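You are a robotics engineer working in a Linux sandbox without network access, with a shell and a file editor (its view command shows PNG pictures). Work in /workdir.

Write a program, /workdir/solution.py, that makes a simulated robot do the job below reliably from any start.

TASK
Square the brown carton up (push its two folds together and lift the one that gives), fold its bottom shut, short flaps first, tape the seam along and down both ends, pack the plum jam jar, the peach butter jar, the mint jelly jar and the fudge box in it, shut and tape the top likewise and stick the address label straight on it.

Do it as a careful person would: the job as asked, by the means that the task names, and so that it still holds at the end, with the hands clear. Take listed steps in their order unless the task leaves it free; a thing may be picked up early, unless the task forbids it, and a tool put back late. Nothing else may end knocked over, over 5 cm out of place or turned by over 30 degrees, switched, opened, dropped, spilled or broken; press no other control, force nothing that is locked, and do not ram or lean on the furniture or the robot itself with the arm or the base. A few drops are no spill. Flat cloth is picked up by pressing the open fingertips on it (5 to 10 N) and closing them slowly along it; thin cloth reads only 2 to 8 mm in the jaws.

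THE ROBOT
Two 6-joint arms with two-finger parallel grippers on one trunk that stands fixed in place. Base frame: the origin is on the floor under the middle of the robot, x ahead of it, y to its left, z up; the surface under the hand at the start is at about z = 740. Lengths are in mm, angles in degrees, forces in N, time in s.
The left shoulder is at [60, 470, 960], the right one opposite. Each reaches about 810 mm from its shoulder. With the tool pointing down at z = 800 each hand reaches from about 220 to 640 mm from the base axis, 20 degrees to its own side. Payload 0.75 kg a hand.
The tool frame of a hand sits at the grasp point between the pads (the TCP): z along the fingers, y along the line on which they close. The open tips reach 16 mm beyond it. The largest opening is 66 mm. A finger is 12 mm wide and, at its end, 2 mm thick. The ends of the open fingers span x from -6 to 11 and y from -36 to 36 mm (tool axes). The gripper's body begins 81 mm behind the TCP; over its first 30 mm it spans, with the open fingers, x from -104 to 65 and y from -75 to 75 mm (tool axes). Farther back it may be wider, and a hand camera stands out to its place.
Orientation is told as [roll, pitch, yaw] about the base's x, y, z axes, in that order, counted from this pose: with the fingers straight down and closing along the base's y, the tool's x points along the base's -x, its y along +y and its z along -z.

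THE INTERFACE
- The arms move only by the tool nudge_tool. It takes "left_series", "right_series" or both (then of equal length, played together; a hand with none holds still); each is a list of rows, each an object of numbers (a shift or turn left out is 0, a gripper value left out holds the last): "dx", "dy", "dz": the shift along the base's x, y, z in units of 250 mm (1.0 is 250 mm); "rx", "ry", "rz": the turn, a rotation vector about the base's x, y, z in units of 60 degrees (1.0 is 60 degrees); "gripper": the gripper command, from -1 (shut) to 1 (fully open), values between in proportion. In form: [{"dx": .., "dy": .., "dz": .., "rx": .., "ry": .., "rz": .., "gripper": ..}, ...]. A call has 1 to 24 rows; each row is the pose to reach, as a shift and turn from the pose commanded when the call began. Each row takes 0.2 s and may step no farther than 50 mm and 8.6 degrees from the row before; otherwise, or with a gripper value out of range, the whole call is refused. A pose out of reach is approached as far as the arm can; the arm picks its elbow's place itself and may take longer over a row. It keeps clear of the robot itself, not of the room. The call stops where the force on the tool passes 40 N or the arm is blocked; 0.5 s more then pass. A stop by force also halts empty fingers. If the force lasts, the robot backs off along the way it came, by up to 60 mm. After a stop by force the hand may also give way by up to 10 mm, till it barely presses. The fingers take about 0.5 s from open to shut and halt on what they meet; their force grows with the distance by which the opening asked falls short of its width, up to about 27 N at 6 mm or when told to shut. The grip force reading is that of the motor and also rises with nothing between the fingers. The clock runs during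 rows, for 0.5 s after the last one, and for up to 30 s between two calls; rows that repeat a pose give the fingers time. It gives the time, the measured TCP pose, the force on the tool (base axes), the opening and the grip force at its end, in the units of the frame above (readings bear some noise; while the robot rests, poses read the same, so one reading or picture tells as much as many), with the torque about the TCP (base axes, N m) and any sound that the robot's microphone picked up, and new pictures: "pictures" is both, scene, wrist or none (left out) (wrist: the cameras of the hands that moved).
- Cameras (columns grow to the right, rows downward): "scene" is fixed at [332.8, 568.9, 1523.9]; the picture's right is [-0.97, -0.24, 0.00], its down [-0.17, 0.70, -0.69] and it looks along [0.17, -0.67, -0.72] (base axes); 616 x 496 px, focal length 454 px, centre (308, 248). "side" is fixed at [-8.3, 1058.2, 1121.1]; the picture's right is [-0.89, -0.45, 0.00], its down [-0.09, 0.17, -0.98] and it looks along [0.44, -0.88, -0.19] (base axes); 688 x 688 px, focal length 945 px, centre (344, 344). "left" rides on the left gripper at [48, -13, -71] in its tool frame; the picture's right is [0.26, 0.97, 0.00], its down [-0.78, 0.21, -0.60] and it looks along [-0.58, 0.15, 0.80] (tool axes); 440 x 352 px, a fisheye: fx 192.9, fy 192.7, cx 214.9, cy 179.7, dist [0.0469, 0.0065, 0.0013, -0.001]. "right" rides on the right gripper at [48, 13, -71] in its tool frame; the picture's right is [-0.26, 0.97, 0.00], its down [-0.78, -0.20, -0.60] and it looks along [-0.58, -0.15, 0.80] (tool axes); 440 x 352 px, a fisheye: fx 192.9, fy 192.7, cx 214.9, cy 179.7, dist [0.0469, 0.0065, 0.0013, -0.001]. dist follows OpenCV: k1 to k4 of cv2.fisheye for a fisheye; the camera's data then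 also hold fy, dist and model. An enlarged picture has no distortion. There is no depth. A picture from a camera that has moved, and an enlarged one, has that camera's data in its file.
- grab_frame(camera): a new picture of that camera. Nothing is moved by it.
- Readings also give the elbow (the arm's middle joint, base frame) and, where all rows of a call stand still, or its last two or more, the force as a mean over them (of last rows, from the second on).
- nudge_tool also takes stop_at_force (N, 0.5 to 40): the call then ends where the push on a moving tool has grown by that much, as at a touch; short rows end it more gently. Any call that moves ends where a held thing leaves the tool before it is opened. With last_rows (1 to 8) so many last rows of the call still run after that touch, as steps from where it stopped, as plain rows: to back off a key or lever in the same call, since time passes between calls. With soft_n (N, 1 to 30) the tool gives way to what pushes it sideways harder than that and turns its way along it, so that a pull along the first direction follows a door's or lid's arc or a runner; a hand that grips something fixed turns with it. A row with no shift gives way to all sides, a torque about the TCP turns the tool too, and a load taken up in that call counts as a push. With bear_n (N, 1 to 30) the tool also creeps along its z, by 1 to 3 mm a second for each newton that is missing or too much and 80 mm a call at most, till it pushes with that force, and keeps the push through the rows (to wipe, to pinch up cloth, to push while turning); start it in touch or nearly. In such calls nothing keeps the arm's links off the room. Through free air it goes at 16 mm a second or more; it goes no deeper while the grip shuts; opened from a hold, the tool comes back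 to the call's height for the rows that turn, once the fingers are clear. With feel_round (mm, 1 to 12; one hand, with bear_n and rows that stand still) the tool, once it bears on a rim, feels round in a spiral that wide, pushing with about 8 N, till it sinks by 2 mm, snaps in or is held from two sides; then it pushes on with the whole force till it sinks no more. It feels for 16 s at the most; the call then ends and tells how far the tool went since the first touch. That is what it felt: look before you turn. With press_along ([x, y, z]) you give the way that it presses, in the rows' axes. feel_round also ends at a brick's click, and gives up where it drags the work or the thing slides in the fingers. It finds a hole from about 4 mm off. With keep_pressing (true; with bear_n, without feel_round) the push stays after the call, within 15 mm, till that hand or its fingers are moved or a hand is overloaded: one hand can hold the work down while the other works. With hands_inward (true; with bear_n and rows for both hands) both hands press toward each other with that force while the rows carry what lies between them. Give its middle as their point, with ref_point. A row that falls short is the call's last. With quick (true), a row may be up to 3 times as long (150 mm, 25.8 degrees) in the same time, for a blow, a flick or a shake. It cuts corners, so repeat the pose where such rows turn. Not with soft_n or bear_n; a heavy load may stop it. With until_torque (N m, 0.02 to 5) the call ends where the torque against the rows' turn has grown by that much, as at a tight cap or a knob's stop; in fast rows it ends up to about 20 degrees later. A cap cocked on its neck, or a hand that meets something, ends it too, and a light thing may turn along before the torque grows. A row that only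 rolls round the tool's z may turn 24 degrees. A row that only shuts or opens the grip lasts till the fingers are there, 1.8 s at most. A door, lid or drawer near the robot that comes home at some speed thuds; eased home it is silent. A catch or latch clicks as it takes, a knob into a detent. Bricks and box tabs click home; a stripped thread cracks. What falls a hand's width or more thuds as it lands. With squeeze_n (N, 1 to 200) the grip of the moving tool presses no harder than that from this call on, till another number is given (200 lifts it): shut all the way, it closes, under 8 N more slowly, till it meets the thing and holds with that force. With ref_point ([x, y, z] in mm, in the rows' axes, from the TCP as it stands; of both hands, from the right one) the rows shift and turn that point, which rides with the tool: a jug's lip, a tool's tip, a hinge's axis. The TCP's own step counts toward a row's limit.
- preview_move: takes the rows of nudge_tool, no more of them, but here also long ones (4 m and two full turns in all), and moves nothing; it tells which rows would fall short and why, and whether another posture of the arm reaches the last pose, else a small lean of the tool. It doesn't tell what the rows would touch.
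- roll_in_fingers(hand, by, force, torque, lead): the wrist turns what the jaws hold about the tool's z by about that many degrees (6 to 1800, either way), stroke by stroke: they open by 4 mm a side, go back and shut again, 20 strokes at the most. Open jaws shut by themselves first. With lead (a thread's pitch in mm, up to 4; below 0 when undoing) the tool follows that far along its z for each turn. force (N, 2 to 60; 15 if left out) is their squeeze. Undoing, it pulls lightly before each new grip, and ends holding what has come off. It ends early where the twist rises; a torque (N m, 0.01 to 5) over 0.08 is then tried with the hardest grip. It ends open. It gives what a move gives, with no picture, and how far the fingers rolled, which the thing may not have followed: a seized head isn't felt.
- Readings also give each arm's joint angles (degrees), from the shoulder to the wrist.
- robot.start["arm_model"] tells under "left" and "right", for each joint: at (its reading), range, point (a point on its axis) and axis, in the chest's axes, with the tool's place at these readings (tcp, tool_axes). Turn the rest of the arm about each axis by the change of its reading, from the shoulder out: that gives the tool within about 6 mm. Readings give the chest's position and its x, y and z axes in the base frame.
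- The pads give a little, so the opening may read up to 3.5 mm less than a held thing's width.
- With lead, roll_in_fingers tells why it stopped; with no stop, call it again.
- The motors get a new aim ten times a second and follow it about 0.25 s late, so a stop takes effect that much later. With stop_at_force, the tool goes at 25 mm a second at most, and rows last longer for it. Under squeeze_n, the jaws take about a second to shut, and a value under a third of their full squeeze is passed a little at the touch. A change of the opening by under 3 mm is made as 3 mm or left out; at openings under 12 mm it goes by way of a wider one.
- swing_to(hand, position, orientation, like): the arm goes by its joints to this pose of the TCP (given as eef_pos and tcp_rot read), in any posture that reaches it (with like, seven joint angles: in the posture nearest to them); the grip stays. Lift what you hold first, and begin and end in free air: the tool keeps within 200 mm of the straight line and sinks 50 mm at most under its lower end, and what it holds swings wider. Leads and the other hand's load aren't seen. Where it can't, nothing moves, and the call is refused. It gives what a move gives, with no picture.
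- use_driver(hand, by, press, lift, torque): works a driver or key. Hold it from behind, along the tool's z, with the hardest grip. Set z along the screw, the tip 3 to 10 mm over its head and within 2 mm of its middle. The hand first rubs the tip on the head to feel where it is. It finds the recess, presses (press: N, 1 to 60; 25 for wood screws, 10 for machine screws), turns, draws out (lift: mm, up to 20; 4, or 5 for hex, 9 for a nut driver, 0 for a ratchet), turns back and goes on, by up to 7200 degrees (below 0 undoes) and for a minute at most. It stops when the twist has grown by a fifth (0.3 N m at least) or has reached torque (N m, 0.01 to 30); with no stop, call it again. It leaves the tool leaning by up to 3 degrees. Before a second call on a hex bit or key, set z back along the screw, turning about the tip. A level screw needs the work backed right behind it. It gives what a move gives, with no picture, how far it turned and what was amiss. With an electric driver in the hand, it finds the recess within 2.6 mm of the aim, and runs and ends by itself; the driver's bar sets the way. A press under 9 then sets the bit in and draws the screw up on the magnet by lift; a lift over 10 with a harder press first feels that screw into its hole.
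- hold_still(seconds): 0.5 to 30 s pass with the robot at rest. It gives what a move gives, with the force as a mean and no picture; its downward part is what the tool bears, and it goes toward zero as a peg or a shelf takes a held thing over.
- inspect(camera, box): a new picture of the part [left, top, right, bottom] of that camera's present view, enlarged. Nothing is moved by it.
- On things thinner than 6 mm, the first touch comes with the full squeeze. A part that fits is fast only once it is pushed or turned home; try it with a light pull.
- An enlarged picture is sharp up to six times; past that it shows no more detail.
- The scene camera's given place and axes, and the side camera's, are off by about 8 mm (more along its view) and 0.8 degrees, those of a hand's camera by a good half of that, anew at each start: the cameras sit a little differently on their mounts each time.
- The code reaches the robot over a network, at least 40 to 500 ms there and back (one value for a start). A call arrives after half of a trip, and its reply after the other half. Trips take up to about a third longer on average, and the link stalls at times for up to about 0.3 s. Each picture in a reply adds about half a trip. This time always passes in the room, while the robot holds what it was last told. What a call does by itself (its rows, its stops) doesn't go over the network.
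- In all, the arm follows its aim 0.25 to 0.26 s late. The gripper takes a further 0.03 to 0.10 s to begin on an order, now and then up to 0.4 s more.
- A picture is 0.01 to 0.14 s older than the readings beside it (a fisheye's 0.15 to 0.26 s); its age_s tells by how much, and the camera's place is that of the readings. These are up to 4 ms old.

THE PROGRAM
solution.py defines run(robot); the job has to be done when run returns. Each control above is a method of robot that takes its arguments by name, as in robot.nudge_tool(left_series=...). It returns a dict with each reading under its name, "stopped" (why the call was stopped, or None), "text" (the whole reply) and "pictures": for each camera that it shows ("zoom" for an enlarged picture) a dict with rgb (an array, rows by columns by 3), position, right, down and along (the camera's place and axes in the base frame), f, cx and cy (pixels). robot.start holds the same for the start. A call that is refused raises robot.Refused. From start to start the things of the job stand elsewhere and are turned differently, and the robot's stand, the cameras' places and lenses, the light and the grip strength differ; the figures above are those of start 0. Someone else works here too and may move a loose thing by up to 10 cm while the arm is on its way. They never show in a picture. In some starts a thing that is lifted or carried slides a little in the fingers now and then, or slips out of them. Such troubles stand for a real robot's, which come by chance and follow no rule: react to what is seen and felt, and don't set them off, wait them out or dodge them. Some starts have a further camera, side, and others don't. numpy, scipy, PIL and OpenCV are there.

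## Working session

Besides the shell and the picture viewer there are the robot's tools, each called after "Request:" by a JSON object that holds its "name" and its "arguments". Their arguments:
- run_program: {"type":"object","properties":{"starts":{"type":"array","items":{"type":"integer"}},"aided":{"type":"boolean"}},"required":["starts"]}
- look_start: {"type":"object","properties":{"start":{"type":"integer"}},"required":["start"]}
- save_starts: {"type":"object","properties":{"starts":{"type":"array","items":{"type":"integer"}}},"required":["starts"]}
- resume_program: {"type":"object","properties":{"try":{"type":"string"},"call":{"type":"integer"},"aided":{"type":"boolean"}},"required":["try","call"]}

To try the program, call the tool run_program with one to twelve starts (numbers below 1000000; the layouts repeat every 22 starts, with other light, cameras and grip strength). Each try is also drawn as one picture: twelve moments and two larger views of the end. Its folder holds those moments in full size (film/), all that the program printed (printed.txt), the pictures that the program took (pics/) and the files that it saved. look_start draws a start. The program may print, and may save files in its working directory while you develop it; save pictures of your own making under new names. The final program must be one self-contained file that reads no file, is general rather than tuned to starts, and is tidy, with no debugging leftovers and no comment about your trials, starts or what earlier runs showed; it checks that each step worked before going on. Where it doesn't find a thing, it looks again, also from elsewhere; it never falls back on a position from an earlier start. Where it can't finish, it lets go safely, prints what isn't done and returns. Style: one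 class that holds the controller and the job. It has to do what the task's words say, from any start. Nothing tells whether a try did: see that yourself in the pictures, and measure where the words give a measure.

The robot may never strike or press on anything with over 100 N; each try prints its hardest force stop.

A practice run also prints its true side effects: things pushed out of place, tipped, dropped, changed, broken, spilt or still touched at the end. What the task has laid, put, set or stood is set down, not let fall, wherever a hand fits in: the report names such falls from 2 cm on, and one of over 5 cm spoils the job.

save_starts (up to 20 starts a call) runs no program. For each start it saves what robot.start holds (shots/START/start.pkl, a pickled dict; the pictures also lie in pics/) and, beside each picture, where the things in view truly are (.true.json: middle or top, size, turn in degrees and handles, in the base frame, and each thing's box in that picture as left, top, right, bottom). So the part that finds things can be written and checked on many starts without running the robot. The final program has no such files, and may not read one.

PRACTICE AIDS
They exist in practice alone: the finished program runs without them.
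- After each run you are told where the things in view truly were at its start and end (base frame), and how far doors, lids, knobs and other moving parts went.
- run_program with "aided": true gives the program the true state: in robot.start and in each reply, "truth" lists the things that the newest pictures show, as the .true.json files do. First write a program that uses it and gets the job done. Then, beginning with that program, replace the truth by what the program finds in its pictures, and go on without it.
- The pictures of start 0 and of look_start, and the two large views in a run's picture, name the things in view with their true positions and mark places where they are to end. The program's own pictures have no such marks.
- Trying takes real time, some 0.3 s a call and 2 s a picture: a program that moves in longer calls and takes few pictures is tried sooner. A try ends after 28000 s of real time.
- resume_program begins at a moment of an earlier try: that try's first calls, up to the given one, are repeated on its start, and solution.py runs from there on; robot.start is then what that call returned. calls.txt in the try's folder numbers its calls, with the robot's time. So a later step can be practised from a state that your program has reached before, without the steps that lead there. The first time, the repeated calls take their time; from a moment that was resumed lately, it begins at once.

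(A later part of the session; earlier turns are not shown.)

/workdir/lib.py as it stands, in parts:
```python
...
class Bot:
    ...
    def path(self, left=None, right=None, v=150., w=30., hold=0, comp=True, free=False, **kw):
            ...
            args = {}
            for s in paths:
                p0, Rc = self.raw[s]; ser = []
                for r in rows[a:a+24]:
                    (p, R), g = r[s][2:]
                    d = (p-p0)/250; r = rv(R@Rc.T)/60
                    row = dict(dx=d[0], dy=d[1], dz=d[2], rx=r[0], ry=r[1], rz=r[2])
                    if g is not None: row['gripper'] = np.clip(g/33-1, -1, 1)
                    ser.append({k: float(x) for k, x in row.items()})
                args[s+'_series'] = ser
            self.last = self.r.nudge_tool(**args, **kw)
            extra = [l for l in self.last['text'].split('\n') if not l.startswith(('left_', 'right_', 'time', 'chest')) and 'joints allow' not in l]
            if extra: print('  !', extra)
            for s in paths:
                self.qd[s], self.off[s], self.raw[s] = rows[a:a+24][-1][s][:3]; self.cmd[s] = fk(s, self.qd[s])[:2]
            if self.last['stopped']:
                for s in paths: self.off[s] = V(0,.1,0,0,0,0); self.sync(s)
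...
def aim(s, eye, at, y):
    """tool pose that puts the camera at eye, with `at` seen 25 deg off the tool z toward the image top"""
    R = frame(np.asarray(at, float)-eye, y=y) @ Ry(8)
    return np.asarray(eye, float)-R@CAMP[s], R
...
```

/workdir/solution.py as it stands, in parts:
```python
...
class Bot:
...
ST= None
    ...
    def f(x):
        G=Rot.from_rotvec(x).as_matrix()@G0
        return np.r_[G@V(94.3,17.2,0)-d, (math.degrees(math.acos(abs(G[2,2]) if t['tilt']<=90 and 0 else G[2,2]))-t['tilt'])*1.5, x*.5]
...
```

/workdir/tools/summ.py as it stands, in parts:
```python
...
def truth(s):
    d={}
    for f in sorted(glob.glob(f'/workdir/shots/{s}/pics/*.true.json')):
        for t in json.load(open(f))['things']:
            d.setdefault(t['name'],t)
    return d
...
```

```bash
mkdir -p /workdir/src /workdir/old && cd /workdir && cp lib.py mk old/ && cat > src/a_geometry.py <<'E'
"""Builds a flat carton up, packs it, tapes it shut and labels it.

Lengths are in mm and angles in degrees. A pose is a pair (position, rotation matrix) in the
base frame; a waypoint may add the opening of the jaws as a third item.
"""
import math

import cv2
import numpy as np
from scipy.optimize import least_squares
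from scipy.spatial.transform import Rotation


def vec(*values):
    return np.array(values, float)


X, Y, Z = np.eye(3)
DOWN = np.diag([-1., 1., -1.])
SIGN = {'left': 1, 'right': -1}
SHOULDER = {'left': vec(60, 470, 960), 'right': vec(60, -470, 960)}
UPPER_ARM, FOREARM, HAND, FINGERTIP = 305.9, 300., 199.7, 16.
JOINT_LOW = vec(-175, -104, 2, -175, -105, -175)
JOINT_HIGH = vec(175, 70, 178, 175, 126, 175)
# Friction and sag leave each joint within this band round its command.
PLAY_LOW = vec(-.17, .15, .05, -.3, -.3, -.3)
PLAY_HIGH = vec(.17, 2.2, 1., .25, .3, .3)
TABLE = 740.


def unit(v):
    v = np.asarray(v, float)
    return v / np.linalg.norm(v, axis=-1, keepdims=True)


def cos_sin(angle):
    return math.cos(math.radians(angle)), math.sin(math.radians(angle))


def bearing(v):
    return math.degrees(math.atan2(v[1], v[0]))


def wrap(angle, period=360):
    return (angle + period / 2) % period - period / 2


def rx(angle):
    c, s = cos_sin(angle)
    return np.array([[1, 0, 0], [0, c, -s], [0, s, c]])


def ry(angle):
    c, s = cos_sin(angle)
    return np.array([[c, 0, s], [0, 1, 0], [-s, 0, c]])


def rz(angle):
    c, s = cos_sin(angle)
    return np.array([[c, -s, 0], [s, c, 0], [0, 0, 1]])


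def from_rotvec(v):
    return Rotation.from_rotvec(v, degrees=True).as_matrix()


def to_rotvec(rot):
    return Rotation.from_matrix(rot).as_rotvec(degrees=True)


def blend(a, b, t):
    return a[0] + (b[0] - a[0]) * t, from_rotvec(to_rotvec(b[1] @ a[1].T) * t) @ a[1]


def apart(a, b):
    """Distance and angle between two poses."""
    return np.linalg.norm(a[0] - b[0]), np.linalg.norm(to_rotvec(a[1] @ b[1].T))


def hand(heading, pitch=90, roll=0):
    """Fingers pointing along `heading`, `pitch` below level, rolled about their own axis.

    Unrolled, the jaws close on a level line and the camera hangs on the near, lower side.
    """
    return rz(heading) @ ry(pitch - 90) @ DOWN @ rz(roll)


def tips_at(point, rot, *opening):
    return (point - rot[:, 2] * FINGERTIP, rot) + opening


def forward(side, q):
    k = -SIGN[side]
    waist = rz(k * q[0])
    elbow = SHOULDER[side] + waist @ ry(q[1] - 78.79) @ X * UPPER_ARM
    forearm = waist @ ry(q[1] + q[2] - 90)
    end = forearm @ rx(k * q[3]) @ ry(q[4]) @ rx(k * q[5])
    rot = np.c_[-end[:, 2], end[:, 1], end[:, 0]]
    return elbow + forearm[:, 0] * FOREARM + rot[:, 2] * HAND, rot


def inverse(side, point, rot):
    """Joint angles for both postures of the wrist; a wrist out of reach is drawn in."""
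    k = -SIGN[side]
    wrist = point - rot[:, 2] * HAND - SHOULDER[side]
    d = min(np.linalg.norm(wrist), UPPER_ARM + FOREARM - 1)
    rise = math.degrees(math.atan2(wrist[2], math.hypot(wrist[0], wrist[1])))
    up = math.degrees(math.acos((UPPER_ARM**2 + d * d - FOREARM**2) / (2 * UPPER_ARM * d)))
    down = math.degrees(math.acos((FOREARM**2 + d * d - UPPER_ARM**2) / (2 * FOREARM * d)))
    arm = [k * bearing(wrist), 78.79 - rise - up, 11.21 + up + down]
    m = (rz(bearing(wrist)) @ ry(down - rise)).T @ np.c_[rot[:, 2], rot[:, 1], -rot[:, 0]]
    bend = math.degrees(math.acos(np.clip(m[0, 0], -1, 1)))
    first, last = bearing((-m[2, 0], m[1, 0])), bearing((m[0, 2], m[0, 1]))
    return [vec(*arm, k * first, bend, k * last),
            vec(*arm, k * wrap(first + 180), -bend, k * wrap(last + 180))]


def joint_room(q):
    return min((q - JOINT_LOW).min(), (JOINT_HIGH - q).min())


def reach(side, point, rot):
    return np.linalg.norm(point - rot[:, 2] * HAND - SHOULDER[side])


E
cat > src/b_control.py <<'E'
class CartonPacker:
    """Controls both arms and does the job with them."""

    def __init__(self, robot):
        self.robot = robot
        self.reply = robot.start
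        # Per arm: 6 joint offsets, 3 shoulder shifts, 3 camera shifts, 3 camera turns.
        self.errors = {side: np.zeros(15) for side in SIGN}
        self.trim = {side: np.zeros(6) for side in SIGN}
        self.play = {side: (PLAY_LOW + PLAY_HIGH) / 2 for side in SIGN}
        self.aim = {side: self.joints(side) for side in SIGN}

    # ------------------------------------------------------------------ arms

    def joints(self, side):
        return np.delete(vec(*self.reply[side + '_joint angles']), 2)

    def true_pose(self, side, q):
        point, rot = forward(side, q + self.errors[side][:6])
        return point + self.errors[side][6:9], rot

    def pose(self, side):
        return self.true_pose(side, self.joints(side))

    def goal(self, side):
        return self.true_pose(side, self.aim[side])

    def opening(self, side):
        return self.reply[side + '_opening']

    def force(self, side):
        return vec(*self.reply[side + '_contact_force'])

    def torque(self, side):
        return vec(*self.reply[side + '_wrist_torque'])

    def postures(self, side, pose):
        error = self.errors[side]
        return [q - error[:6] for q in inverse(side, pose[0] - error[6:9], pose[1])]

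    def nearest(self, side, pose, q):
        return min(self.postures(side, pose), key=lambda other: np.abs(other - q).sum())

    def command(self, side, q, play):
        return forward(side, q - play - self.trim[side])

    def plan_rows(self, paths, speed, turn):
        """Cuts straight paths into rows of (joints, play, command, opening) for each hand."""
        state = {s: (self.aim[s], self.play[s], self.command(s, self.aim[s], self.play[s]))
                 for s in paths}
        begin = {s: self.goal(s) for s in paths}
        rows = []
        for waypoints in zip(*paths.values()):
            ends = dict(zip(paths, waypoints))
            spans = [apart(ends[s], begin[s]) for s in paths]
            count = math.ceil(max(max(d / speed, a / turn) for d, a in spans) * 5 - .01) or 1
            for i in range(1, count + 1):
                after = {}
                for s in paths:
                    q = self.nearest(s, blend(begin[s], ends[s], i / count), state[s][0])
                    play = np.clip(state[s][1] - 15 * (q - state[s][0]), PLAY_LOW, PLAY_HIGH)
                    after[s] = q, play, self.command(s, q, play)
                spans = [apart(after[s][2], state[s][2]) for s in paths]
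                parts = math.ceil(max(max(d / 48, a / 8.2) for d, a in spans)) or 1
                for j in range(1, parts + 1):
                    rows.append({s: (*after[s][:2], blend(state[s][2], after[s][2], j / parts),
                                     ends[s][2:]) for s in paths})
                state = after
            begin = ends
        return rows

    def move(self, speed=150., turn=35., hold=0, options=None, **paths):
        """Moves one hand or both through waypoints; False if the robot stopped on the way."""
        rows = self.plan_rows(paths, speed, turn)
        rows += rows[-1:] * hold
        for first in range(0, len(rows), 24):
            chunk, series = rows[first:first + 24], {}
            for s in paths:
                origin, axes = self.command(s, self.aim[s], self.play[s])
                series[s + '_series'] = []
                for _, _, (point, rot), opening in (row[s] for row in chunk):
                    values = np.r_[(point - origin) / 250, to_rotvec(rot @ axes.T) / 60,
                                   np.clip(np.divide(opening, 33) - 1, -1, 1)]
                    names = 'dx', 'dy', 'dz', 'rx', 'ry', 'rz', 'gripper'
                    series[s + '_series'].append(dict(zip(names, values.tolist())))
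            self.reply = self.robot.nudge_tool(**series, **(options or {}))
            if self.reply['stopped']:
                self.restart_from_readings()
                return False
            for s in paths:
                self.aim[s], self.play[s] = chunk[-1][s][:2]
        return True

    def restart_from_readings(self):
        """After a stop the robot's commands are where its hands stand."""
        for side in SIGN:
            self.aim[side] = self.joints(side)
            self.play[side] = np.clip(0, PLAY_LOW, PLAY_HIGH)

    def go(self, side, *waypoints, **how):
        return self.move(**{side: waypoints}, **how)

    def shifted(self, side, shift, *opening):
        point, rot = self.goal(side)
        return (point + shift, rot) + opening

    def shift(self, side, shift, *opening, **how):
        return self.go(side, self.shifted(side, shift, *opening), **how)

    def grip(self, side, opening, **options):
        return self.go(side, self.shifted(side, 0, opening), hold=2, options=options)

    def settle(self, *sides, within=1.5):
        """In free air: takes out what the soft joints have left of the last move."""
        goals = {s: [self.goal(s)] for s in sides}
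        for _ in range(2):
            off = {s: goals[s] for s in sides if apart(self.pose(s), goals[s][0])[0] > within}
            if not off:
                return
            for s in off:
                self.trim[s] = self.trim[s] + self.joints(s) - self.aim[s]
                self.aim[s] = self.joints(s)
            self.move(**off)

    def swing_joints(self, side, q):
        point, rot = forward(side, q)
        angles = Rotation.from_matrix(rot @ DOWN).as_euler('xyz', degrees=True)
        self.reply = self.robot.swing_to(hand=side, position=point.tolist(),
                                         orientation=angles.tolist(),
                                         like=np.insert(q, 2, 0).tolist())
        if self.reply['stopped']:
            self.restart_from_readings()
            return False
        self.aim[side] = self.joints(side)
        self.play[side] = np.clip(self.aim[side] - q, PLAY_LOW, PLAY_HIGH)
        self.trim[side] = self.aim[side] - q - self.play[side]
        return True

    def swing(self, side, pose, posture=0):
        return self.swing_joints(side, self.postures(side, pose)[posture])

E
cat > exp/dev.py <<'E'

import pickle, base64, json, time, zlib
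np.set_printoptions(precision=1, suppress=True, linewidth=170)
V=vec; K=tuple(SIGN.items())
class Dev(CartonPacker):
    def __init__(self, robot):
        if 'left_eef_pos' not in robot.start: robot.start.update(robot.hold_still(seconds=.5))
        super().__init__(robot); self.truth={}; self.fresh={}; self.note(robot.start)
        if ST: self.__dict__.update(pickle.loads(zlib.decompress(base64.b64decode(ST))))
    def state(self, tag):
        d={k:v for k,v in self.__dict__.items() if k not in ('robot','reply','truth','fresh','views')}
        with open('state.txt','a') as f: f.write(json.dumps([tag,self.reply['time'],base64.b64encode(zlib.compress(pickle.dumps(d))).decode()])+'\n')
    def note(self, r):
        t=r.get('truth') or []
        if isinstance(t,dict): t=t['things']
        self.fresh={x['name']:x for x in t}; self.truth.update(self.fresh)
    def plan_rows(self, paths, speed, turn):
        for s in paths:
            m=max(reach(s,*w[:2]) for w in paths[s])
            if m>604: print('  ! far',s,round(m))
        rows=super().plan_rows(paths,speed,turn)
        for s in paths:
            q=min((r[s][0] for r in rows),key=joint_room)
            if joint_room(q)<1: print('  ! limit',s,q)
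            if min(abs(r[s][0][4]) for r in rows)<8: print('  ! singular',s)
        return rows
    def move(self,*a,**k):
        ok=super().move(*a,**k)
        extra=[l[:150] for l in self.reply['text'].split('\n') if not l.startswith(('left_','right_','time','chest')) and 'joints allow' not in l]
        if extra: print('  !',extra)
        return ok
    def show(self, tag='', sides=('left','right')):
        o=[str(tag)]
        for s in sides:
            p=self.pose(s)[0]; o.append('%s %s e%s F%s o%.1f'%(s[0],np.round(p).astype(int),np.round(p-self.goal(s)[0]).astype(int),np.round(self.force(s)).astype(int),self.opening(s)))
        print(' '.join(' '.join(o).split()))
    def zoom(self, cam, p, half):
        c=CAMS[cam]; d=np.asarray(p,float)-c['position']; z=d@c['along']
        u=c['cx']+c['f']*(d@c['right'])/z; v=c['cy']+c['f']*(d@c['down'])/z; h=c['f']*half/z; H,W=2*c['cy'],2*c['cx']; hw=h*W/H
        r=self.robot.inspect(camera=cam,box=[int(max(0,u-hw)),int(max(0,v-h)),int(min(W,u+hw)),int(min(H,v+h))]); self.note(r); return r
    def snap(self, cam):
        r=self.robot.grab_frame(camera=cam); self.note(r); return r
    def joints_truth(self, tag=''):
        t=self.fresh; c=t.get('brown carton')
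        print(tag,'C',c and (c['centre'],c['yaw'],c['tilt']),' '.join('%s=%g'%(''.join(w[0] for w in n.split()[2:]),x['now']) for n,x in sorted(t.items()) if 'now' in x))
def load(s,p,R,kg=.45):
    q=inverse(s,p,R)[0]; el=rz(-SIGN[s]*q[0])@ry(q[1]-78.79)@X*UPPER_ARM; w=p-R[:,2]*HAND-SHOULDER[s]; r=unit(w*V(1,1,0))
    return 9.81*(2.29*el@r+1.417*(w-el)@r+100*R[:,2]@r+kg*(p-SHOULDER[s])@r)/1000
def chk(tag,s,poses,kg=0,n=6):
    ps=[poses[0][:2]]+[blend(a,b,(i+1)/n) for a,b in zip(poses,poses[1:]) for i in range(n)]; o=[]
    for q in inverse(s,*ps[0]):
        qs=[q]
        for p in ps[1:]: qs.append(min((x+360*np.round((qs[-1]-x)/360) for x in inverse(s,*p)),key=lambda x:np.abs(x-qs[-1]).sum()))
        o.append('room %d bend %d'%(min(map(joint_room,qs)),min(abs(q[4]) for q in qs)))
    print(tag,s,'reach %d load %.1f'%(max(reach(s,*p) for p in ps),max(load(s,*p,kg) for p in ps)),'| A',o[0],'| B',o[1])
E
cat > mk <<'E'
#!/bin/bash
# usage: ./mk exp/file.py [start [run tag]]   (prints the call number to resume from)
cd /workdir; cat src/[a-y]_*.py > solution.py
python3 - "$2" "$3" "$4" >> solution.py <<'P'
import json,sys,glob
s=sys.argv[1]
if s: print('\nCAMS={k:{a:(np.array(b) if isinstance(b,list) else b) for a,b in v.items()} for k,v in',{c:json.load(open(f'/workdir/shots/{s}/pics/000_{c}.json')) for c in('scene','side') if glob.glob(f'/workdir/shots/{s}/pics/000_{c}.json')},'.items()}')
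st=None
if sys.argv[2]:
    d=[x for x in glob.glob('/workdir/runs/%03d*'%int(sys.argv[2]))]
    d=[x for x in d if x.endswith('start'+s) or x.endswith('_'+s)][0] if len(d)>1 else d[0]
    tag,t,st=[x for x in map(json.loads,open(d+'/state.txt')) if str(x[0])==sys.argv[3]][-1]
    n=[l.split()[0] for l in open(d+'/calls.txt') if l.split()[0].isdigit() and float(l.split()[1])<=t+.051][-1]
    print('resume',d,n,file=sys.stderr)
print('ST=',repr(st))
P
cat exp/dev.py $1 >> solution.py
python3 -c "import ast;ast.parse(open('/workdir/solution.py').read())"
E
cat > tools/env.py <<'E'
import glob
exec(''.join(open(f).read() for f in sorted(glob.glob('/workdir/src/[a-y]_*.py')))+'\nST=None\n'+open('/workdir/exp/dev.py').read())
E
ls runs | tail -6; python3 - <<'E'
exec(open('/workdir/tools/env.py').read())
import importlib.util
g={}; exec(open('/workdir/lib.py').read(),g)
rng=np.random.default_rng(0)
for s in SIGN:
    q=rng.uniform(-60,60,6); q[2]=abs(q[2])+20
    a=forward(s,q); b=g['fk'](s,q); print(np.abs(a[0]-b[0]).max(),np.abs(a[1]-b[1]).max(),q,inverse(s,*a))
print(hand(0,8)-g['Ry'](-82)@g['R0'])
print(hand(0,25,180)[:,1], hand(0,25,180)[:,2])
Q=[[50,-25,140,-45,20,-40],[75,25,75,-65,100,-120],[-40,-35,150,85,80,40],[25,40,40,50,95,40],[50,15,70,-15,45,-160],[60,-20,160,-140,55,-15],[-5,20,60,30,110,-20],[65,30,65,-30,90,-15],[25,-15,130,60,20,-160]]
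E
```

```text
044_start2
045_start2
046_start11
046_start3
046_start7
046_start9
1.7053025658242404e-13 2.220446049250313e-16 [ 16.4 -27.6  75.1 -58.   37.6  49.5] [array([ 16.4, -27.6,  75.1, -58. ,  37.6,  49.5]), array([  16.4,  -27.6,   75.1,  122. ,  -37.6, -130.5])]
0.0 2.220446049250313e-16 [ 12.8  27.5  25.2  52.2  37.9 -59.7] [array([ 12.8,  27.5,  25.2,  52.2,  37.9, -59.7]), array([  12.8,   27.5,   25.2, -127.8,  -37.9,  120.3])]
[[0. 0. 0.]
 [0. 0. 0.]
 [0. 0. 0.]]
[ 0. -1.  0.] [ 0.9  0.  -0.4]
```

```bash
cd /workdir && python3 tools/mont.py view/a.jpg 3 1320 shots/2/pics/000_left.png shots/3/pics/000_right.png shots/7/pics/000_left.png shots/9/pics/000_left.png shots/11/pics/000_right.png shots/14/pics/000_left.png; cat tools/mont.py
```

```text
import sys
from PIL import Image, ImageDraw
def mont(files,out,cols=3,w=600):
    ims=[Image.open(f).convert('RGB') for f in files]
    ims=[m.resize((w,int(m.size[1]*w/m.size[0])),Image.LANCZOS) for m in ims]
    h=max(m.size[1] for m in ims); rows=(len(ims)+cols-1)//cols
    o=Image.new('RGB',(w*cols,h*rows))
    for i,m in enumerate(ims):
        ImageDraw.Draw(m).text((3,3),files[i].split('/')[-1],fill=(255,0,0))
        o.paste(m,((i%cols)*w,(i//cols)*h))
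    o.save(out,quality=88)
if __name__=='__main__':
    mont(sys.argv[4:],sys.argv[1],int(sys.argv[2]),int(sys.argv[3]))
```

View /workdir/view/a.jpg

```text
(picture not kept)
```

```bash
cd /workdir && python3 - <<'E'
exec(open('/workdir/tools/env.py').read())
import itertools
Q=[[50,-25,140,-45,20,-40],[75,25,75,-65,100,-120],[-35,-35,150,85,80,40],[25,35,40,50,95,40],[45,15,70,-15,45,-160],[60,-20,155,-130,55,-15],[-5,20,60,30,110,-20],[60,25,65,-30,90,-15],[25,-15,130,60,20,-160]]
for p,h in (((400,460,1080),hand(0,70)),((430,260,1100),hand(0,70)),((420,70,1100),hand(0,70)),((380,250,1050),hand(-10,40,180))):
    q=inverse('left',V(*p),h)[0]; print(q, load('left',V(*p),h,0)); Q.append((np.round(q/5)*5).astype(int).tolist())
Q=np.array(Q,float); n=len(Q)
def cost(a,b):
    P=np.array([forward('left',a+(b-a)*t)[0] for t in np.linspace(0,1,12)])
    return np.abs(a-b).max()+5*max(0,P[:,0].max()-520)+5*max(0,985-P[:,2].min())+5*max(0,40-P[:,1].min()),P
C=np.array([[cost(a,b)[0] for b in Q] for a in Q])
rng=np.random.default_rng(0); best=None
for it in range(300):
    o=[12]+list(rng.permutation([i for i in range(n) if i not in(9,12)]))+[9]
    f=lambda o:sum(C[a,b] for a,b in zip(o,o[1:])); imp=True
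    while imp:
        imp=False
        for i,j in itertools.combinations(range(1,n-1),2):
            o2=o[:i]+o[i:j+1][::-1]+o[j+1:]
            if f(o2)<f(o)-1e-6: o=o2; imp=True
    if best is None or f(o)<f(best): best=o
for a,b in zip(best,best[1:]+[9]):
    c,P=cost(Q[a],Q[b]); print(Q[a].astype(int).tolist(),P[0].round(),round(c),P.min(0).round(),P.max(0).round())
E
```

```text
[  2.1 -16.5 105.9  -0.8  70.6   2.2] 3.8740026627591746
[ 34.8   1.8  82.5 -11.5  79.3  35.4] 5.976583297124541
[ 53.9  33.9  34.3 -16.3  99.4  49.5] 8.93464544659117
[  48.8  -16.9  123.6  -47.2   40.9 -113.4] 3.899829057636293
[50, -15, 125, -45, 40, -115] [ 370.  242. 1025.] 60 [ 343.  103. 1025.] [ 388.  242. 1079.]
[75, 25, 75, -65, 100, -120] [ 343.  103. 1079.] 55 [ 343.   78. 1057.] [ 501.  103. 1137.]
[45, 15, 70, -15, 45, -160] [ 501.   81. 1137.] 75 [ 404.   81. 1028.] [ 501.  244. 1137.]
[25, -15, 130, 60, 20, -160] [ 404.  244. 1028.] 120 [321. 234. 994.] [ 404.  244. 1028.]
[50, -25, 140, -45, 20, -40] [ 321.  234. 1007.] 85 [321. 234. 987.] [ 343.  285. 1044.]
[60, -20, 155, -130, 55, -15] [ 329.  255. 1044.] 100 [ 329.  104. 1034.] [ 420.  255. 1093.]
[60, 25, 65, -30, 90, -15] [ 387.  104. 1034.] 50 [ 387.  104. 1034.] [ 426.  256. 1127.]
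[35, 0, 80, -10, 80, 35] [ 426.  256. 1127.] 45 [ 409.   61. 1084.] [ 436.  256. 1128.]
[55, 35, 35, -15, 100, 50] [ 409.   61. 1084.] 65 [ 409.   61. 1071.] [ 473.  109. 1121.]
[25, 35, 40, 50, 95, 40] [ 473.  109. 1121.] 60 [ 473.  109. 1102.] [ 505.  413. 1121.]
[-5, 20, 60, 30, 110, -20] [ 482.  413. 1102.] 90 [ 314.  406. 1083.] [ 482.  415. 1122.]
[-35, -35, 150, 85, 80, 40] [ 314.  409. 1083.] 85 [ 314.  400. 1041.] [ 408.  470. 1083.]
[0, -15, 105, 0, 70, 0] [ 408.  470. 1078.] 0 [ 408.  470. 1078.] [ 408.  470. 1078.]
```

```bash
cd /workdir && cat > exp/tour.py <<'E'
TOUR=[[50,-15,125,-45,40,-115],[75,25,75,-65,100,-120],[45,15,70,-15,45,-160],[25,-15,130,60,20,-160],[50,-25,140,-45,20,-40],[60,-20,155,-130,55,-15],[60,25,65,-30,90,-15],[35,0,80,-10,80,35],[55,35,35,-15,100,50],[25,35,40,50,95,40],[-5,20,60,30,110,-20],[-35,-35,150,85,80,40],[0,-15,105,0,70,0]]
def run(robot):
    b=Dev(robot); log=[]
    for s in SIGN: b.swing_joints(s,V(*TOUR[-1]))
    for s in SIGN:
        for q in TOUR:
            b.swing_joints(s,V(*q)); r=b.snap(s); log.append(dict(s=s,q=b.joints(s),pic=r['pictures'][s],keys=list(r)))
    b.snap('scene'); print(log[0]['keys'],b.reply['time'])
    pickle.dump(dict(views=log,truth=b.truth),open('tour.pkl','wb'))
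E
./mk exp/tour.py
```

```text
(no output)
```

Request:
{"name": "run_program", "arguments": {"starts": [2,3,7,9,11,14], "aided": true}}

```text
start 2: the program ran to its end; ended at 62 s after 55 calls; force stops 0; side effects: none; picture: runs/047_start2/film.png
truly, at the start (base frame, mm): brown carton middle [465.0, 82.0, 742.0], turned -90.0 degrees; plum jam jar middle [665.0, 209.0, 773.0], turned -21.0 degrees; brown carton inside top [423.0, 82.0, 816.0], turned -90.0 degrees; peach butter jar middle [664.0, 446.0, 773.0], turned -117.0 degrees; mint jelly jar middle [583.0, -393.0, 773.0], turned -55.0 degrees; fudge box middle [712.0, -365.0, 760.0], turned 94.0 degrees; address label middle [415.0, 380.0, 815.0], turned -90.0 degrees; brown carton left bottom flap middle [384.0, 110.0, 748.0], turned to 0.0 degrees (shut 90.0, open 0.0); label feeder middle [441.0, 380.0, 777.0], turned -90.0 degrees; brown carton left wall middle [465.0, 110.0, 748.0], turned to 2.0 degrees (shut 90.0, open 0.0); brown carton front bottom flap middle [380.0, 82.0, 742.0], turned to 0.0 degrees (shut 90.0, open 0.0); brown carton left top flap middle [546.0, 110.0, 748.0], turned to 0.0 degrees (shut 90.0, open 0.0); brown carton front top flap middle [550.0, 82.0, 742.0], turned to 0.0 degrees (shut 90.0, open 0.0); brown carton back bottom flap middle [380.0, -62.0, 751.0], turned to 0.0 degrees (shut 90.0, open 0.0); brown carton back wall middle [465.0, -62.0, 751.0], turned to 178.0 degrees (shut 90.0, open 0.0); brown carton right bottom flap middle [384.0, -90.0, 744.0], turned to -0.0 degrees (shut 90.0, open 0.0)
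truly, at the end (base frame, mm): brown carton middle [465.0, 82.0, 742.0], turned -90.0 degrees; plum jam jar middle [665.0, 209.0, 773.0], turned -21.0 degrees; brown carton inside top [423.0, 82.0, 816.0], turned -90.0 degrees; peach butter jar middle [664.0, 446.0, 773.0], turned -117.0 degrees; mint jelly jar middle [583.0, -393.0, 773.0], turned -55.0 degrees; fudge box middle [712.0, -365.0, 760.0], turned 94.0 degrees; address label middle [415.0, 380.0, 815.0], turned -90.0 degrees; label feeder middle [441.0, 380.0, 777.0], turned -90.0 degrees; red tape gun middle [489.0, -263.0, 769.0], turned 6.0 degrees
truly, parts that move: brown carton left bottom flap turns from 90 (shut) to 0 (open) degrees: 0 at the start, 0 to 0 on the way, 0 at the end; brown carton left wall turns from 90 (shut) to 0 (open) degrees: 2 at the start, 2 to 2 on the way, 2 at the end; brown carton front bottom flap turns from 90 (shut) to 0 (open) degrees: 0 at the start, 0 to 0 on the way, 0 at the end; brown carton left top flap turns from 90 (shut) to 0 (open) degrees: 0 at the start, 0 to 0 on the way, 0 at the end; brown carton front top flap turns from 90 (shut) to 0 (open) degrees: 0 at the start, 0 to 0 on the way, 0 at the end; brown carton back bottom flap turns from 90 (shut) to 0 (open) degrees: 0 at the start, 0 to 0 on the way, 0 at the end; brown carton back wall turns from 90 (shut) to 0 (open) degrees: 178 at the start, 178 to 178 on the way, 178 at the end; brown carton right bottom flap turns from 90 (shut) to 0 (open) degrees: -0 at the start, -0 to -0 on the way, -0 at the end
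['stopped', 'text', 'taken', 'truth', 'pictures'] 61.9

start 3: the program ran to its end; ended at 61 s after 55 calls; force stops 0; side effects: none; picture: runs/047_start3/film.png
truly, at the start (base frame, mm): brown carton middle [419.0, 161.0, 742.0], turned -101.0 degrees; plum jam jar middle [563.0, 370.0, 773.0], turned 15.0 degrees; brown carton inside top [378.0, 169.0, 816.0], turned -101.0 degrees; peach butter jar middle [584.0, 476.0, 773.0], turned -104.0 degrees; mint jelly jar middle [501.0, -444.0, 773.0], turned -145.0 degrees; fudge box middle [684.0, -348.0, 760.0], turned -18.0 degrees; address label middle [407.0, 449.0, 815.0], turned -56.0 degrees; brown carton left bottom flap middle [345.0, 204.0, 748.0], turned to 0.0 degrees (shut 90.0, open 0.0); brown carton front bottom flap middle [336.0, 177.0, 742.0], turned to 0.0 degrees (shut 90.0, open 0.0); brown carton left wall middle [424.0, 189.0, 748.0], turned to 2.0 degrees (shut 90.0, open 0.0); brown carton left top flap middle [504.0, 173.0, 748.0], turned to 0.0 degrees (shut 90.0, open 0.0); brown carton front top flap middle [503.0, 146.0, 742.0], turned to 0.0 degrees (shut 90.0, open 0.0); brown carton back bottom flap middle [309.0, 35.0, 751.0], turned to 0.0 degrees (shut 90.0, open 0.0); label feeder middle [428.0, 463.0, 777.0], turned -56.0 degrees; brown carton back wall middle [392.0, 19.0, 751.0], turned to 178.0 degrees (shut 90.0, open 0.0); brown carton back top flap middle [476.0, 3.0, 751.0], turned to 0.0 degrees (shut 90.0, open 0.0)
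truly, at the end (base frame, mm): brown carton middle [419.0, 161.0, 742.0], turned -101.0 degrees; plum jam jar middle [563.0, 370.0, 773.0], turned 15.0 degrees; brown carton inside top [378.0, 169.0, 816.0], turned -101.0 degrees; peach butter jar middle [584.0, 476.0, 773.0], turned -104.0 degrees; mint jelly jar middle [501.0, -444.0, 773.0], turned -145.0 degrees; fudge box middle [684.0, -348.0, 760.0], turned -18.0 degrees; address label middle [407.0, 449.0, 815.0], turned -56.0 degrees; label feeder middle [428.0, 463.0, 777.0], turned -56.0 degrees; red tape gun middle [439.0, -213.0, 769.0], turned 6.0 degrees; brown carton left bottom flap middle [345.0, 204.0, 748.0], turned to 0.0 degrees (shut 90.0, open 0.0); brown carton left wall middle [424.0, 189.0, 748.0], turned to 2.0 degrees (shut 90.0, open 0.0); brown carton front bottom flap middle [336.0, 177.0, 742.0], turned to 0.0 degrees (shut 90.0, open 0.0)
truly, parts that move: brown carton left bottom flap turns from 90 (shut) to 0 (open) degrees: 0 at the start, 0 to 0 on the way, 0 at the end; brown carton front bottom flap turns from 90 (shut) to 0 (open) degrees: 0 at the start, 0 to 0 on the way, 0 at the end; brown carton left wall turns from 90 (shut) to 0 (open) degrees: 2 at the start, 2 to 2 on the way, 2 at the end; brown carton left top flap turns from 90 (shut) to 0 (open) degrees: 0 at the start, 0 to 0 on the way, 0 at the end; brown carton front top flap turns from 90 (shut) to 0 (open) degrees: 0 at the start, 0 to 0 on the way, 0 at the end; brown carton back bottom flap turns from 90 (shut) to 0 (open) degrees: 0 at the start, 0 to 0 on the way, 0 at the end; brown carton back wall turns from 90 (shut) to 0 (open) degrees: 178 at the start, 178 to 178 on the way, 178 at the end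; brown carton back top flap turns from 90 (shut) to 0 (open) degrees: 0 at the start, 0 to 0 on the way, 0 at the end
['stopped', 'text', 'taken', 'truth', 'pictures'] 60.7

start 7: the program ran to its end; ended at 91 s after 55 calls; force stops 0; side effects: none; picture: runs/047_start7/film.png
truly, at the start (base frame, mm): brown carton middle [453.0, 36.0, 742.0], turned -100.0 degrees; plum jam jar middle [508.0, 362.0, 773.0], turned -164.0 degrees; brown carton inside top [412.0, 43.0, 816.0], turned -100.0 degrees; peach butter jar middle [283.0, 252.0, 773.0], turned 31.0 degrees; mint jelly jar middle [405.0, -509.0, 773.0], turned -80.0 degrees; fudge box middle [529.0, -451.0, 760.0], turned 39.0 degrees; address label middle [365.0, 330.0, 815.0], turned -90.0 degrees; brown carton left bottom flap middle [378.0, 78.0, 748.0], turned to 0.0 degrees (shut 90.0, open 0.0); brown carton front bottom flap middle [370.0, 51.0, 742.0], turned to 0.0 degrees (shut 90.0, open 0.0); brown carton left wall middle [458.0, 63.0, 748.0], turned to 2.0 degrees (shut 90.0, open 0.0); label feeder middle [391.0, 330.0, 777.0], turned -90.0 degrees; brown carton back bottom flap middle [344.0, -92.0, 751.0], turned to 0.0 degrees (shut 90.0, open 0.0); brown carton right bottom flap middle [343.0, -120.0, 744.0], turned to -0.0 degrees (shut 90.0, open 0.0); brown carton back wall middle [428.0, -107.0, 751.0], turned to 178.0 degrees (shut 90.0, open 0.0); brown carton left top flap middle [538.0, 49.0, 748.0], turned to 0.0 degrees (shut 90.0, open 0.0); brown carton front top flap middle [537.0, 21.0, 742.0], turned to 0.0 degrees (shut 90.0, open 0.0)
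truly, at the end (base frame, mm): brown carton middle [453.0, 36.0, 742.0], turned -100.0 degrees; plum jam jar middle [508.0, 362.0, 773.0], turned -164.0 degrees; brown carton inside top [412.0, 43.0, 816.0], turned -100.0 degrees; peach butter jar middle [283.0, 252.0, 773.0], turned 31.0 degrees; mint jelly jar middle [405.0, -509.0, 773.0], turned -80.0 degrees; fudge box middle [529.0, -451.0, 760.0], turned 39.0 degrees; address label middle [365.0, 330.0, 815.0], turned -90.0 degrees; label feeder middle [391.0, 330.0, 777.0], turned -90.0 degrees; red tape gun middle [439.0, -313.0, 769.0], turned 6.0 degrees
truly, parts that move: brown carton left bottom flap turns from 90 (shut) to 0 (open) degrees: 0 at the start, 0 to 0 on the way, 0 at the end; brown carton front bottom flap turns from 90 (shut) to 0 (open) degrees: 0 at the start, 0 to 0 on the way, 0 at the end; brown carton left wall turns from 90 (shut) to 0 (open) degrees: 2 at the start, 2 to 2 on the way, 2 at the end; brown carton back bottom flap turns from 90 (shut) to 0 (open) degrees: 0 at the start, 0 to 0 on the way, 0 at the end; brown carton right bottom flap turns from 90 (shut) to 0 (open) degrees: -0 at the start, -0 to -0 on the way, -0 at the end; brown carton back wall turns from 90 (shut) to 0 (open) degrees: 178 at the start, 178 to 178 on the way, 178 at the end; brown carton left top flap turns from 90 (shut) to 0 (open) degrees: 0 at the start, 0 to 0 on the way, 0 at the end; brown carton front top flap turns from 90 (shut) to 0 (open) degrees: 0 at the start, 0 to 0 on the way, 0 at the end
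['stopped', 'text', 'taken', 'truth', 'pictures'] 89.1

start 9: the program ran to its end; ended at 67 s after 55 calls; force stops 0; side effects: none; picture: runs/047_start9/film.png
truly, at the start (base frame, mm): brown carton middle [402.0, 13.0, 742.0], turned -82.0 degrees; plum jam jar middle [486.0, 439.0, 773.0], turned 29.0 degrees; brown carton inside top [360.0, 8.0, 816.0], turned -82.0 degrees; peach butter jar middle [504.0, 176.0, 773.0], turned 174.0 degrees; mint jelly jar middle [561.0, -446.0, 773.0], turned -170.0 degrees; fudge box middle [661.0, -170.0, 760.0], turned 172.0 degrees; address label middle [500.0, 290.0, 815.0], turned -65.0 degrees; label feeder middle [523.0, 301.0, 777.0], turned -65.0 degrees; brown carton left wall middle [398.0, 40.0, 748.0], turned to 2.0 degrees (shut 90.0, open 0.0); brown carton left bottom flap middle [318.0, 30.0, 748.0], turned to 0.0 degrees (shut 90.0, open 0.0); brown carton left top flap middle [479.0, 51.0, 748.0], turned to 0.0 degrees (shut 90.0, open 0.0); brown carton front bottom flap middle [318.0, 2.0, 742.0], turned to 0.0 degrees (shut 90.0, open 0.0); brown carton back bottom flap middle [337.0, -142.0, 751.0], turned to 0.0 degrees (shut 90.0, open 0.0); brown carton front top flap middle [486.0, 24.0, 742.0], turned to 0.0 degrees (shut 90.0, open 0.0); brown carton back wall middle [421.0, -131.0, 751.0], turned to 178.0 degrees (shut 90.0, open 0.0); brown carton right wall middle [425.0, -158.0, 744.0], turned to 2.0 degrees (shut 90.0, open 0.0)
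truly, at the end (base frame, mm): brown carton middle [402.0, 13.0, 742.0], turned -82.0 degrees; plum jam jar middle [486.0, 439.0, 773.0], turned 29.0 degrees; brown carton inside top [360.0, 8.0, 816.0], turned -82.0 degrees; peach butter jar middle [504.0, 176.0, 773.0], turned 174.0 degrees; mint jelly jar middle [561.0, -446.0, 773.0], turned -170.0 degrees; fudge box middle [661.0, -170.0, 760.0], turned 172.0 degrees; address label middle [500.0, 290.0, 815.0], turned -65.0 degrees; red tape gun middle [439.0, -313.0, 769.0], turned 6.0 degrees; label feeder middle [523.0, 301.0, 777.0], turned -65.0 degrees; brown carton right bottom flap middle [344.0, -169.0, 744.0], turned to -0.0 degrees (shut 90.0, open 0.0)
truly, parts that move: brown carton left wall turns from 90 (shut) to 0 (open) degrees: 2 at the start, 2 to 2 on the way, 2 at the end; brown carton left bottom flap turns from 90 (shut) to 0 (open) degrees: 0 at the start, 0 to 0 on the way, 0 at the end; brown carton left top flap turns from 90 (shut) to 0 (open) degrees: 0 at the start, 0 to 0 on the way, 0 at the end; brown carton front bottom flap turns from 90 (shut) to 0 (open) degrees: 0 at the start, 0 to 0 on the way, 0 at the end; brown carton back bottom flap turns from 90 (shut) to 0 (open) degrees: 0 at the start, 0 to 0 on the way, 0 at the end; brown carton front top flap turns from 90 (shut) to 0 (open) degrees: 0 at the start, 0 to 0 on the way, 0 at the end; brown carton back wall turns from 90 (shut) to 0 (open) degrees: 178 at the start, 178 to 178 on the way, 178 at the end; brown carton right wall turns from 90 (shut) to 0 (open) degrees: 2 at the start, 2 to 2 on the way, 2 at the end
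['stopped', 'text', 'taken', 'truth', 'pictures'] 66.2

start 11: the program ran to its end; ended at 71 s after 55 calls; force stops 0; side effects: none; picture: runs/047_start11/film.png
truly, at the start (base frame, mm): brown carton middle [384.0, 72.0, 742.0], turned -79.0 degrees; plum jam jar middle [597.0, 365.0, 773.0], turned -34.0 degrees; brown carton inside top [343.0, 65.0, 816.0], turned -79.0 degrees; peach butter jar middle [431.0, 476.0, 773.0], turned -103.0 degrees; mint jelly jar middle [459.0, -510.0, 773.0], turned 74.0 degrees; fudge box middle [681.0, -314.0, 760.0], turned 71.0 degrees; address label middle [359.0, 278.0, 815.0], turned -85.0 degrees; label feeder middle [385.0, 280.0, 777.0], turned -85.0 degrees; brown carton left wall middle [379.0, 100.0, 748.0], turned to 2.0 degrees (shut 90.0, open 0.0); brown carton left top flap middle [459.0, 115.0, 748.0], turned to 0.0 degrees (shut 90.0, open 0.0); brown carton left bottom flap middle [299.0, 85.0, 748.0], turned to 0.0 degrees (shut 90.0, open 0.0); brown carton back bottom flap middle [327.0, -86.0, 751.0], turned to 0.0 degrees (shut 90.0, open 0.0); brown carton front top flap middle [468.0, 88.0, 742.0], turned to 0.0 degrees (shut 90.0, open 0.0); brown carton back wall middle [411.0, -70.0, 751.0], turned to 178.0 degrees (shut 90.0, open 0.0); brown carton front bottom flap middle [301.0, 57.0, 742.0], turned to 0.0 degrees (shut 90.0, open 0.0); brown carton back top flap middle [494.0, -54.0, 751.0], turned to 0.0 degrees (shut 90.0, open 0.0)
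truly, at the end (base frame, mm): brown carton middle [384.0, 72.0, 742.0], turned -79.0 degrees; plum jam jar middle [597.0, 365.0, 773.0], turned -34.0 degrees; brown carton inside top [343.0, 65.0, 816.0], turned -79.0 degrees; peach butter jar middle [431.0, 476.0, 773.0], turned -103.0 degrees; mint jelly jar middle [459.0, -510.0, 773.0], turned 74.0 degrees; fudge box middle [681.0, -314.0, 760.0], turned 71.0 degrees; address label middle [359.0, 278.0, 815.0], turned -85.0 degrees; red tape gun middle [439.0, -313.0, 769.0], turned 6.0 degrees; label feeder middle [385.0, 280.0, 777.0], turned -85.0 degrees
truly, parts that move: brown carton left wall turns from 90 (shut) to 0 (open) degrees: 2 at the start, 2 to 2 on the way, 2 at the end; brown carton left top flap turns from 90 (shut) to 0 (open) degrees: 0 at the start, 0 to 0 on the way, 0 at the end; brown carton left bottom flap turns from 90 (shut) to 0 (open) degrees: 0 at the start, 0 to 0 on the way, 0 at the end; brown carton back bottom flap turns from 90 (shut) to 0 (open) degrees: 0 at the start, 0 to 0 on the way, 0 at the end; brown carton front top flap turns from 90 (shut) to 0 (open) degrees: 0 at the start, 0 to 0 on the way, 0 at the end; brown carton back wall turns from 90 (shut) to 0 (open) degrees: 178 at the start, 178 to 178 on the way, 178 at the end; brown carton front bottom flap turns from 90 (shut) to 0 (open) degrees: 0 at the start, 0 to 0 on the way, 0 at the end; brown carton back top flap turns from 90 (shut) to 0 (open) degrees: 0 at the start, 0 to 0 on the way, 0 at the end
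['stopped', 'text', 'taken', 'truth', 'pictures'] 69.9

start 14: the program ran to its end; ended at 62 s after 55 calls; force stops 0; side effects: none; picture: runs/047_start14/film.png
truly, at the start (base frame, mm): brown carton middle [386.0, 21.0, 742.0], turned 20.0 degrees; plum jam jar middle [642.0, 171.0, 773.0], turned -117.0 degrees; brown carton inside top [400.0, -19.0, 816.0], turned 20.0 degrees; peach butter jar middle [588.0, 284.0, 773.0], turned 141.0 degrees; mint jelly jar middle [664.0, -423.0, 773.0], turned -89.0 degrees; fudge box middle [474.0, -163.0, 760.0], turned 59.0 degrees; address label middle [354.0, 247.0, 815.0], turned -72.0 degrees; brown carton left bottom flap middle [387.0, -65.0, 748.0], turned to 0.0 degrees (shut 90.0, open 0.0); brown carton left wall middle [360.0, 11.0, 748.0], turned to 2.0 degrees (shut 90.0, open 0.0); brown carton front bottom flap middle [415.0, -59.0, 742.0], turned to 0.0 degrees (shut 90.0, open 0.0); brown carton left top flap middle [332.0, 88.0, 748.0], turned to 0.0 degrees (shut 90.0, open 0.0); brown carton front top flap middle [357.0, 101.0, 742.0], turned to 0.0 degrees (shut 90.0, open 0.0); red tape gun middle [439.0, -313.0, 769.0], turned 6.0 degrees; brown carton back bottom flap middle [551.0, -10.0, 751.0], turned to 0.0 degrees (shut 90.0, open 0.0); brown carton back wall middle [522.0, 70.0, 751.0], turned to 178.0 degrees (shut 90.0, open 0.0)
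truly, at the end (base frame, mm): brown carton middle [386.0, 21.0, 742.0], turned 20.0 degrees; plum jam jar middle [642.0, 171.0, 773.0], turned -117.0 degrees; brown carton inside top [400.0, -19.0, 816.0], turned 20.0 degrees; peach butter jar middle [588.0, 284.0, 773.0], turned 141.0 degrees; mint jelly jar middle [664.0, -423.0, 773.0], turned -89.0 degrees; fudge box middle [474.0, -163.0, 760.0], turned 59.0 degrees; address label middle [354.0, 247.0, 815.0], turned -72.0 degrees; red tape gun middle [439.0, -313.0, 769.0], turned 6.0 degrees; label feeder middle [379.0, 255.0, 777.0], turned -72.0 degrees
truly, parts that move: brown carton left bottom flap turns from 90 (shut) to 0 (open) degrees: 0 at the start, 0 to 0 on the way, 0 at the end; brown carton left wall turns from 90 (shut) to 0 (open) degrees: 2 at the start, 2 to 2 on the way, 2 at the end; brown carton front bottom flap turns from 90 (shut) to 0 (open) degrees: 0 at the start, 0 to 0 on the way, 0 at the end; brown carton left top flap turns from 90 (shut) to 0 (open) degrees: 0 at the start, 0 to 0 on the way, 0 at the end; brown carton front top flap turns from 90 (shut) to 0 (open) degrees: 0 at the start, 0 to 0 on the way, 0 at the end; brown carton back bottom flap turns from 90 (shut) to 0 (open) degrees: 0 at the start, 0 to 0 on the way, 0 at the end; brown carton back wall turns from 90 (shut) to 0 (open) degrees: 178 at the start, 178 to 178 on the way, 178 at the end; brown carton back top flap turns from 90 (shut) to 0 (open) degrees: 0 at the start, 0 to 0 on the way, 0 at the end
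['stopped', 'text', 'taken', 'truth', 'pictures'] 61.7
```

```bash
cd /workdir; for s in 2 3 7 9 11 14; do cp runs/047_start$s/tour.pkl data/tour$s.pkl; done; python3 tools/mont.py view/a.jpg 7 260 $(ls runs/047_start9/pics/*.png | grep -v /000_ | head -26)
```

```text
(no output)
```

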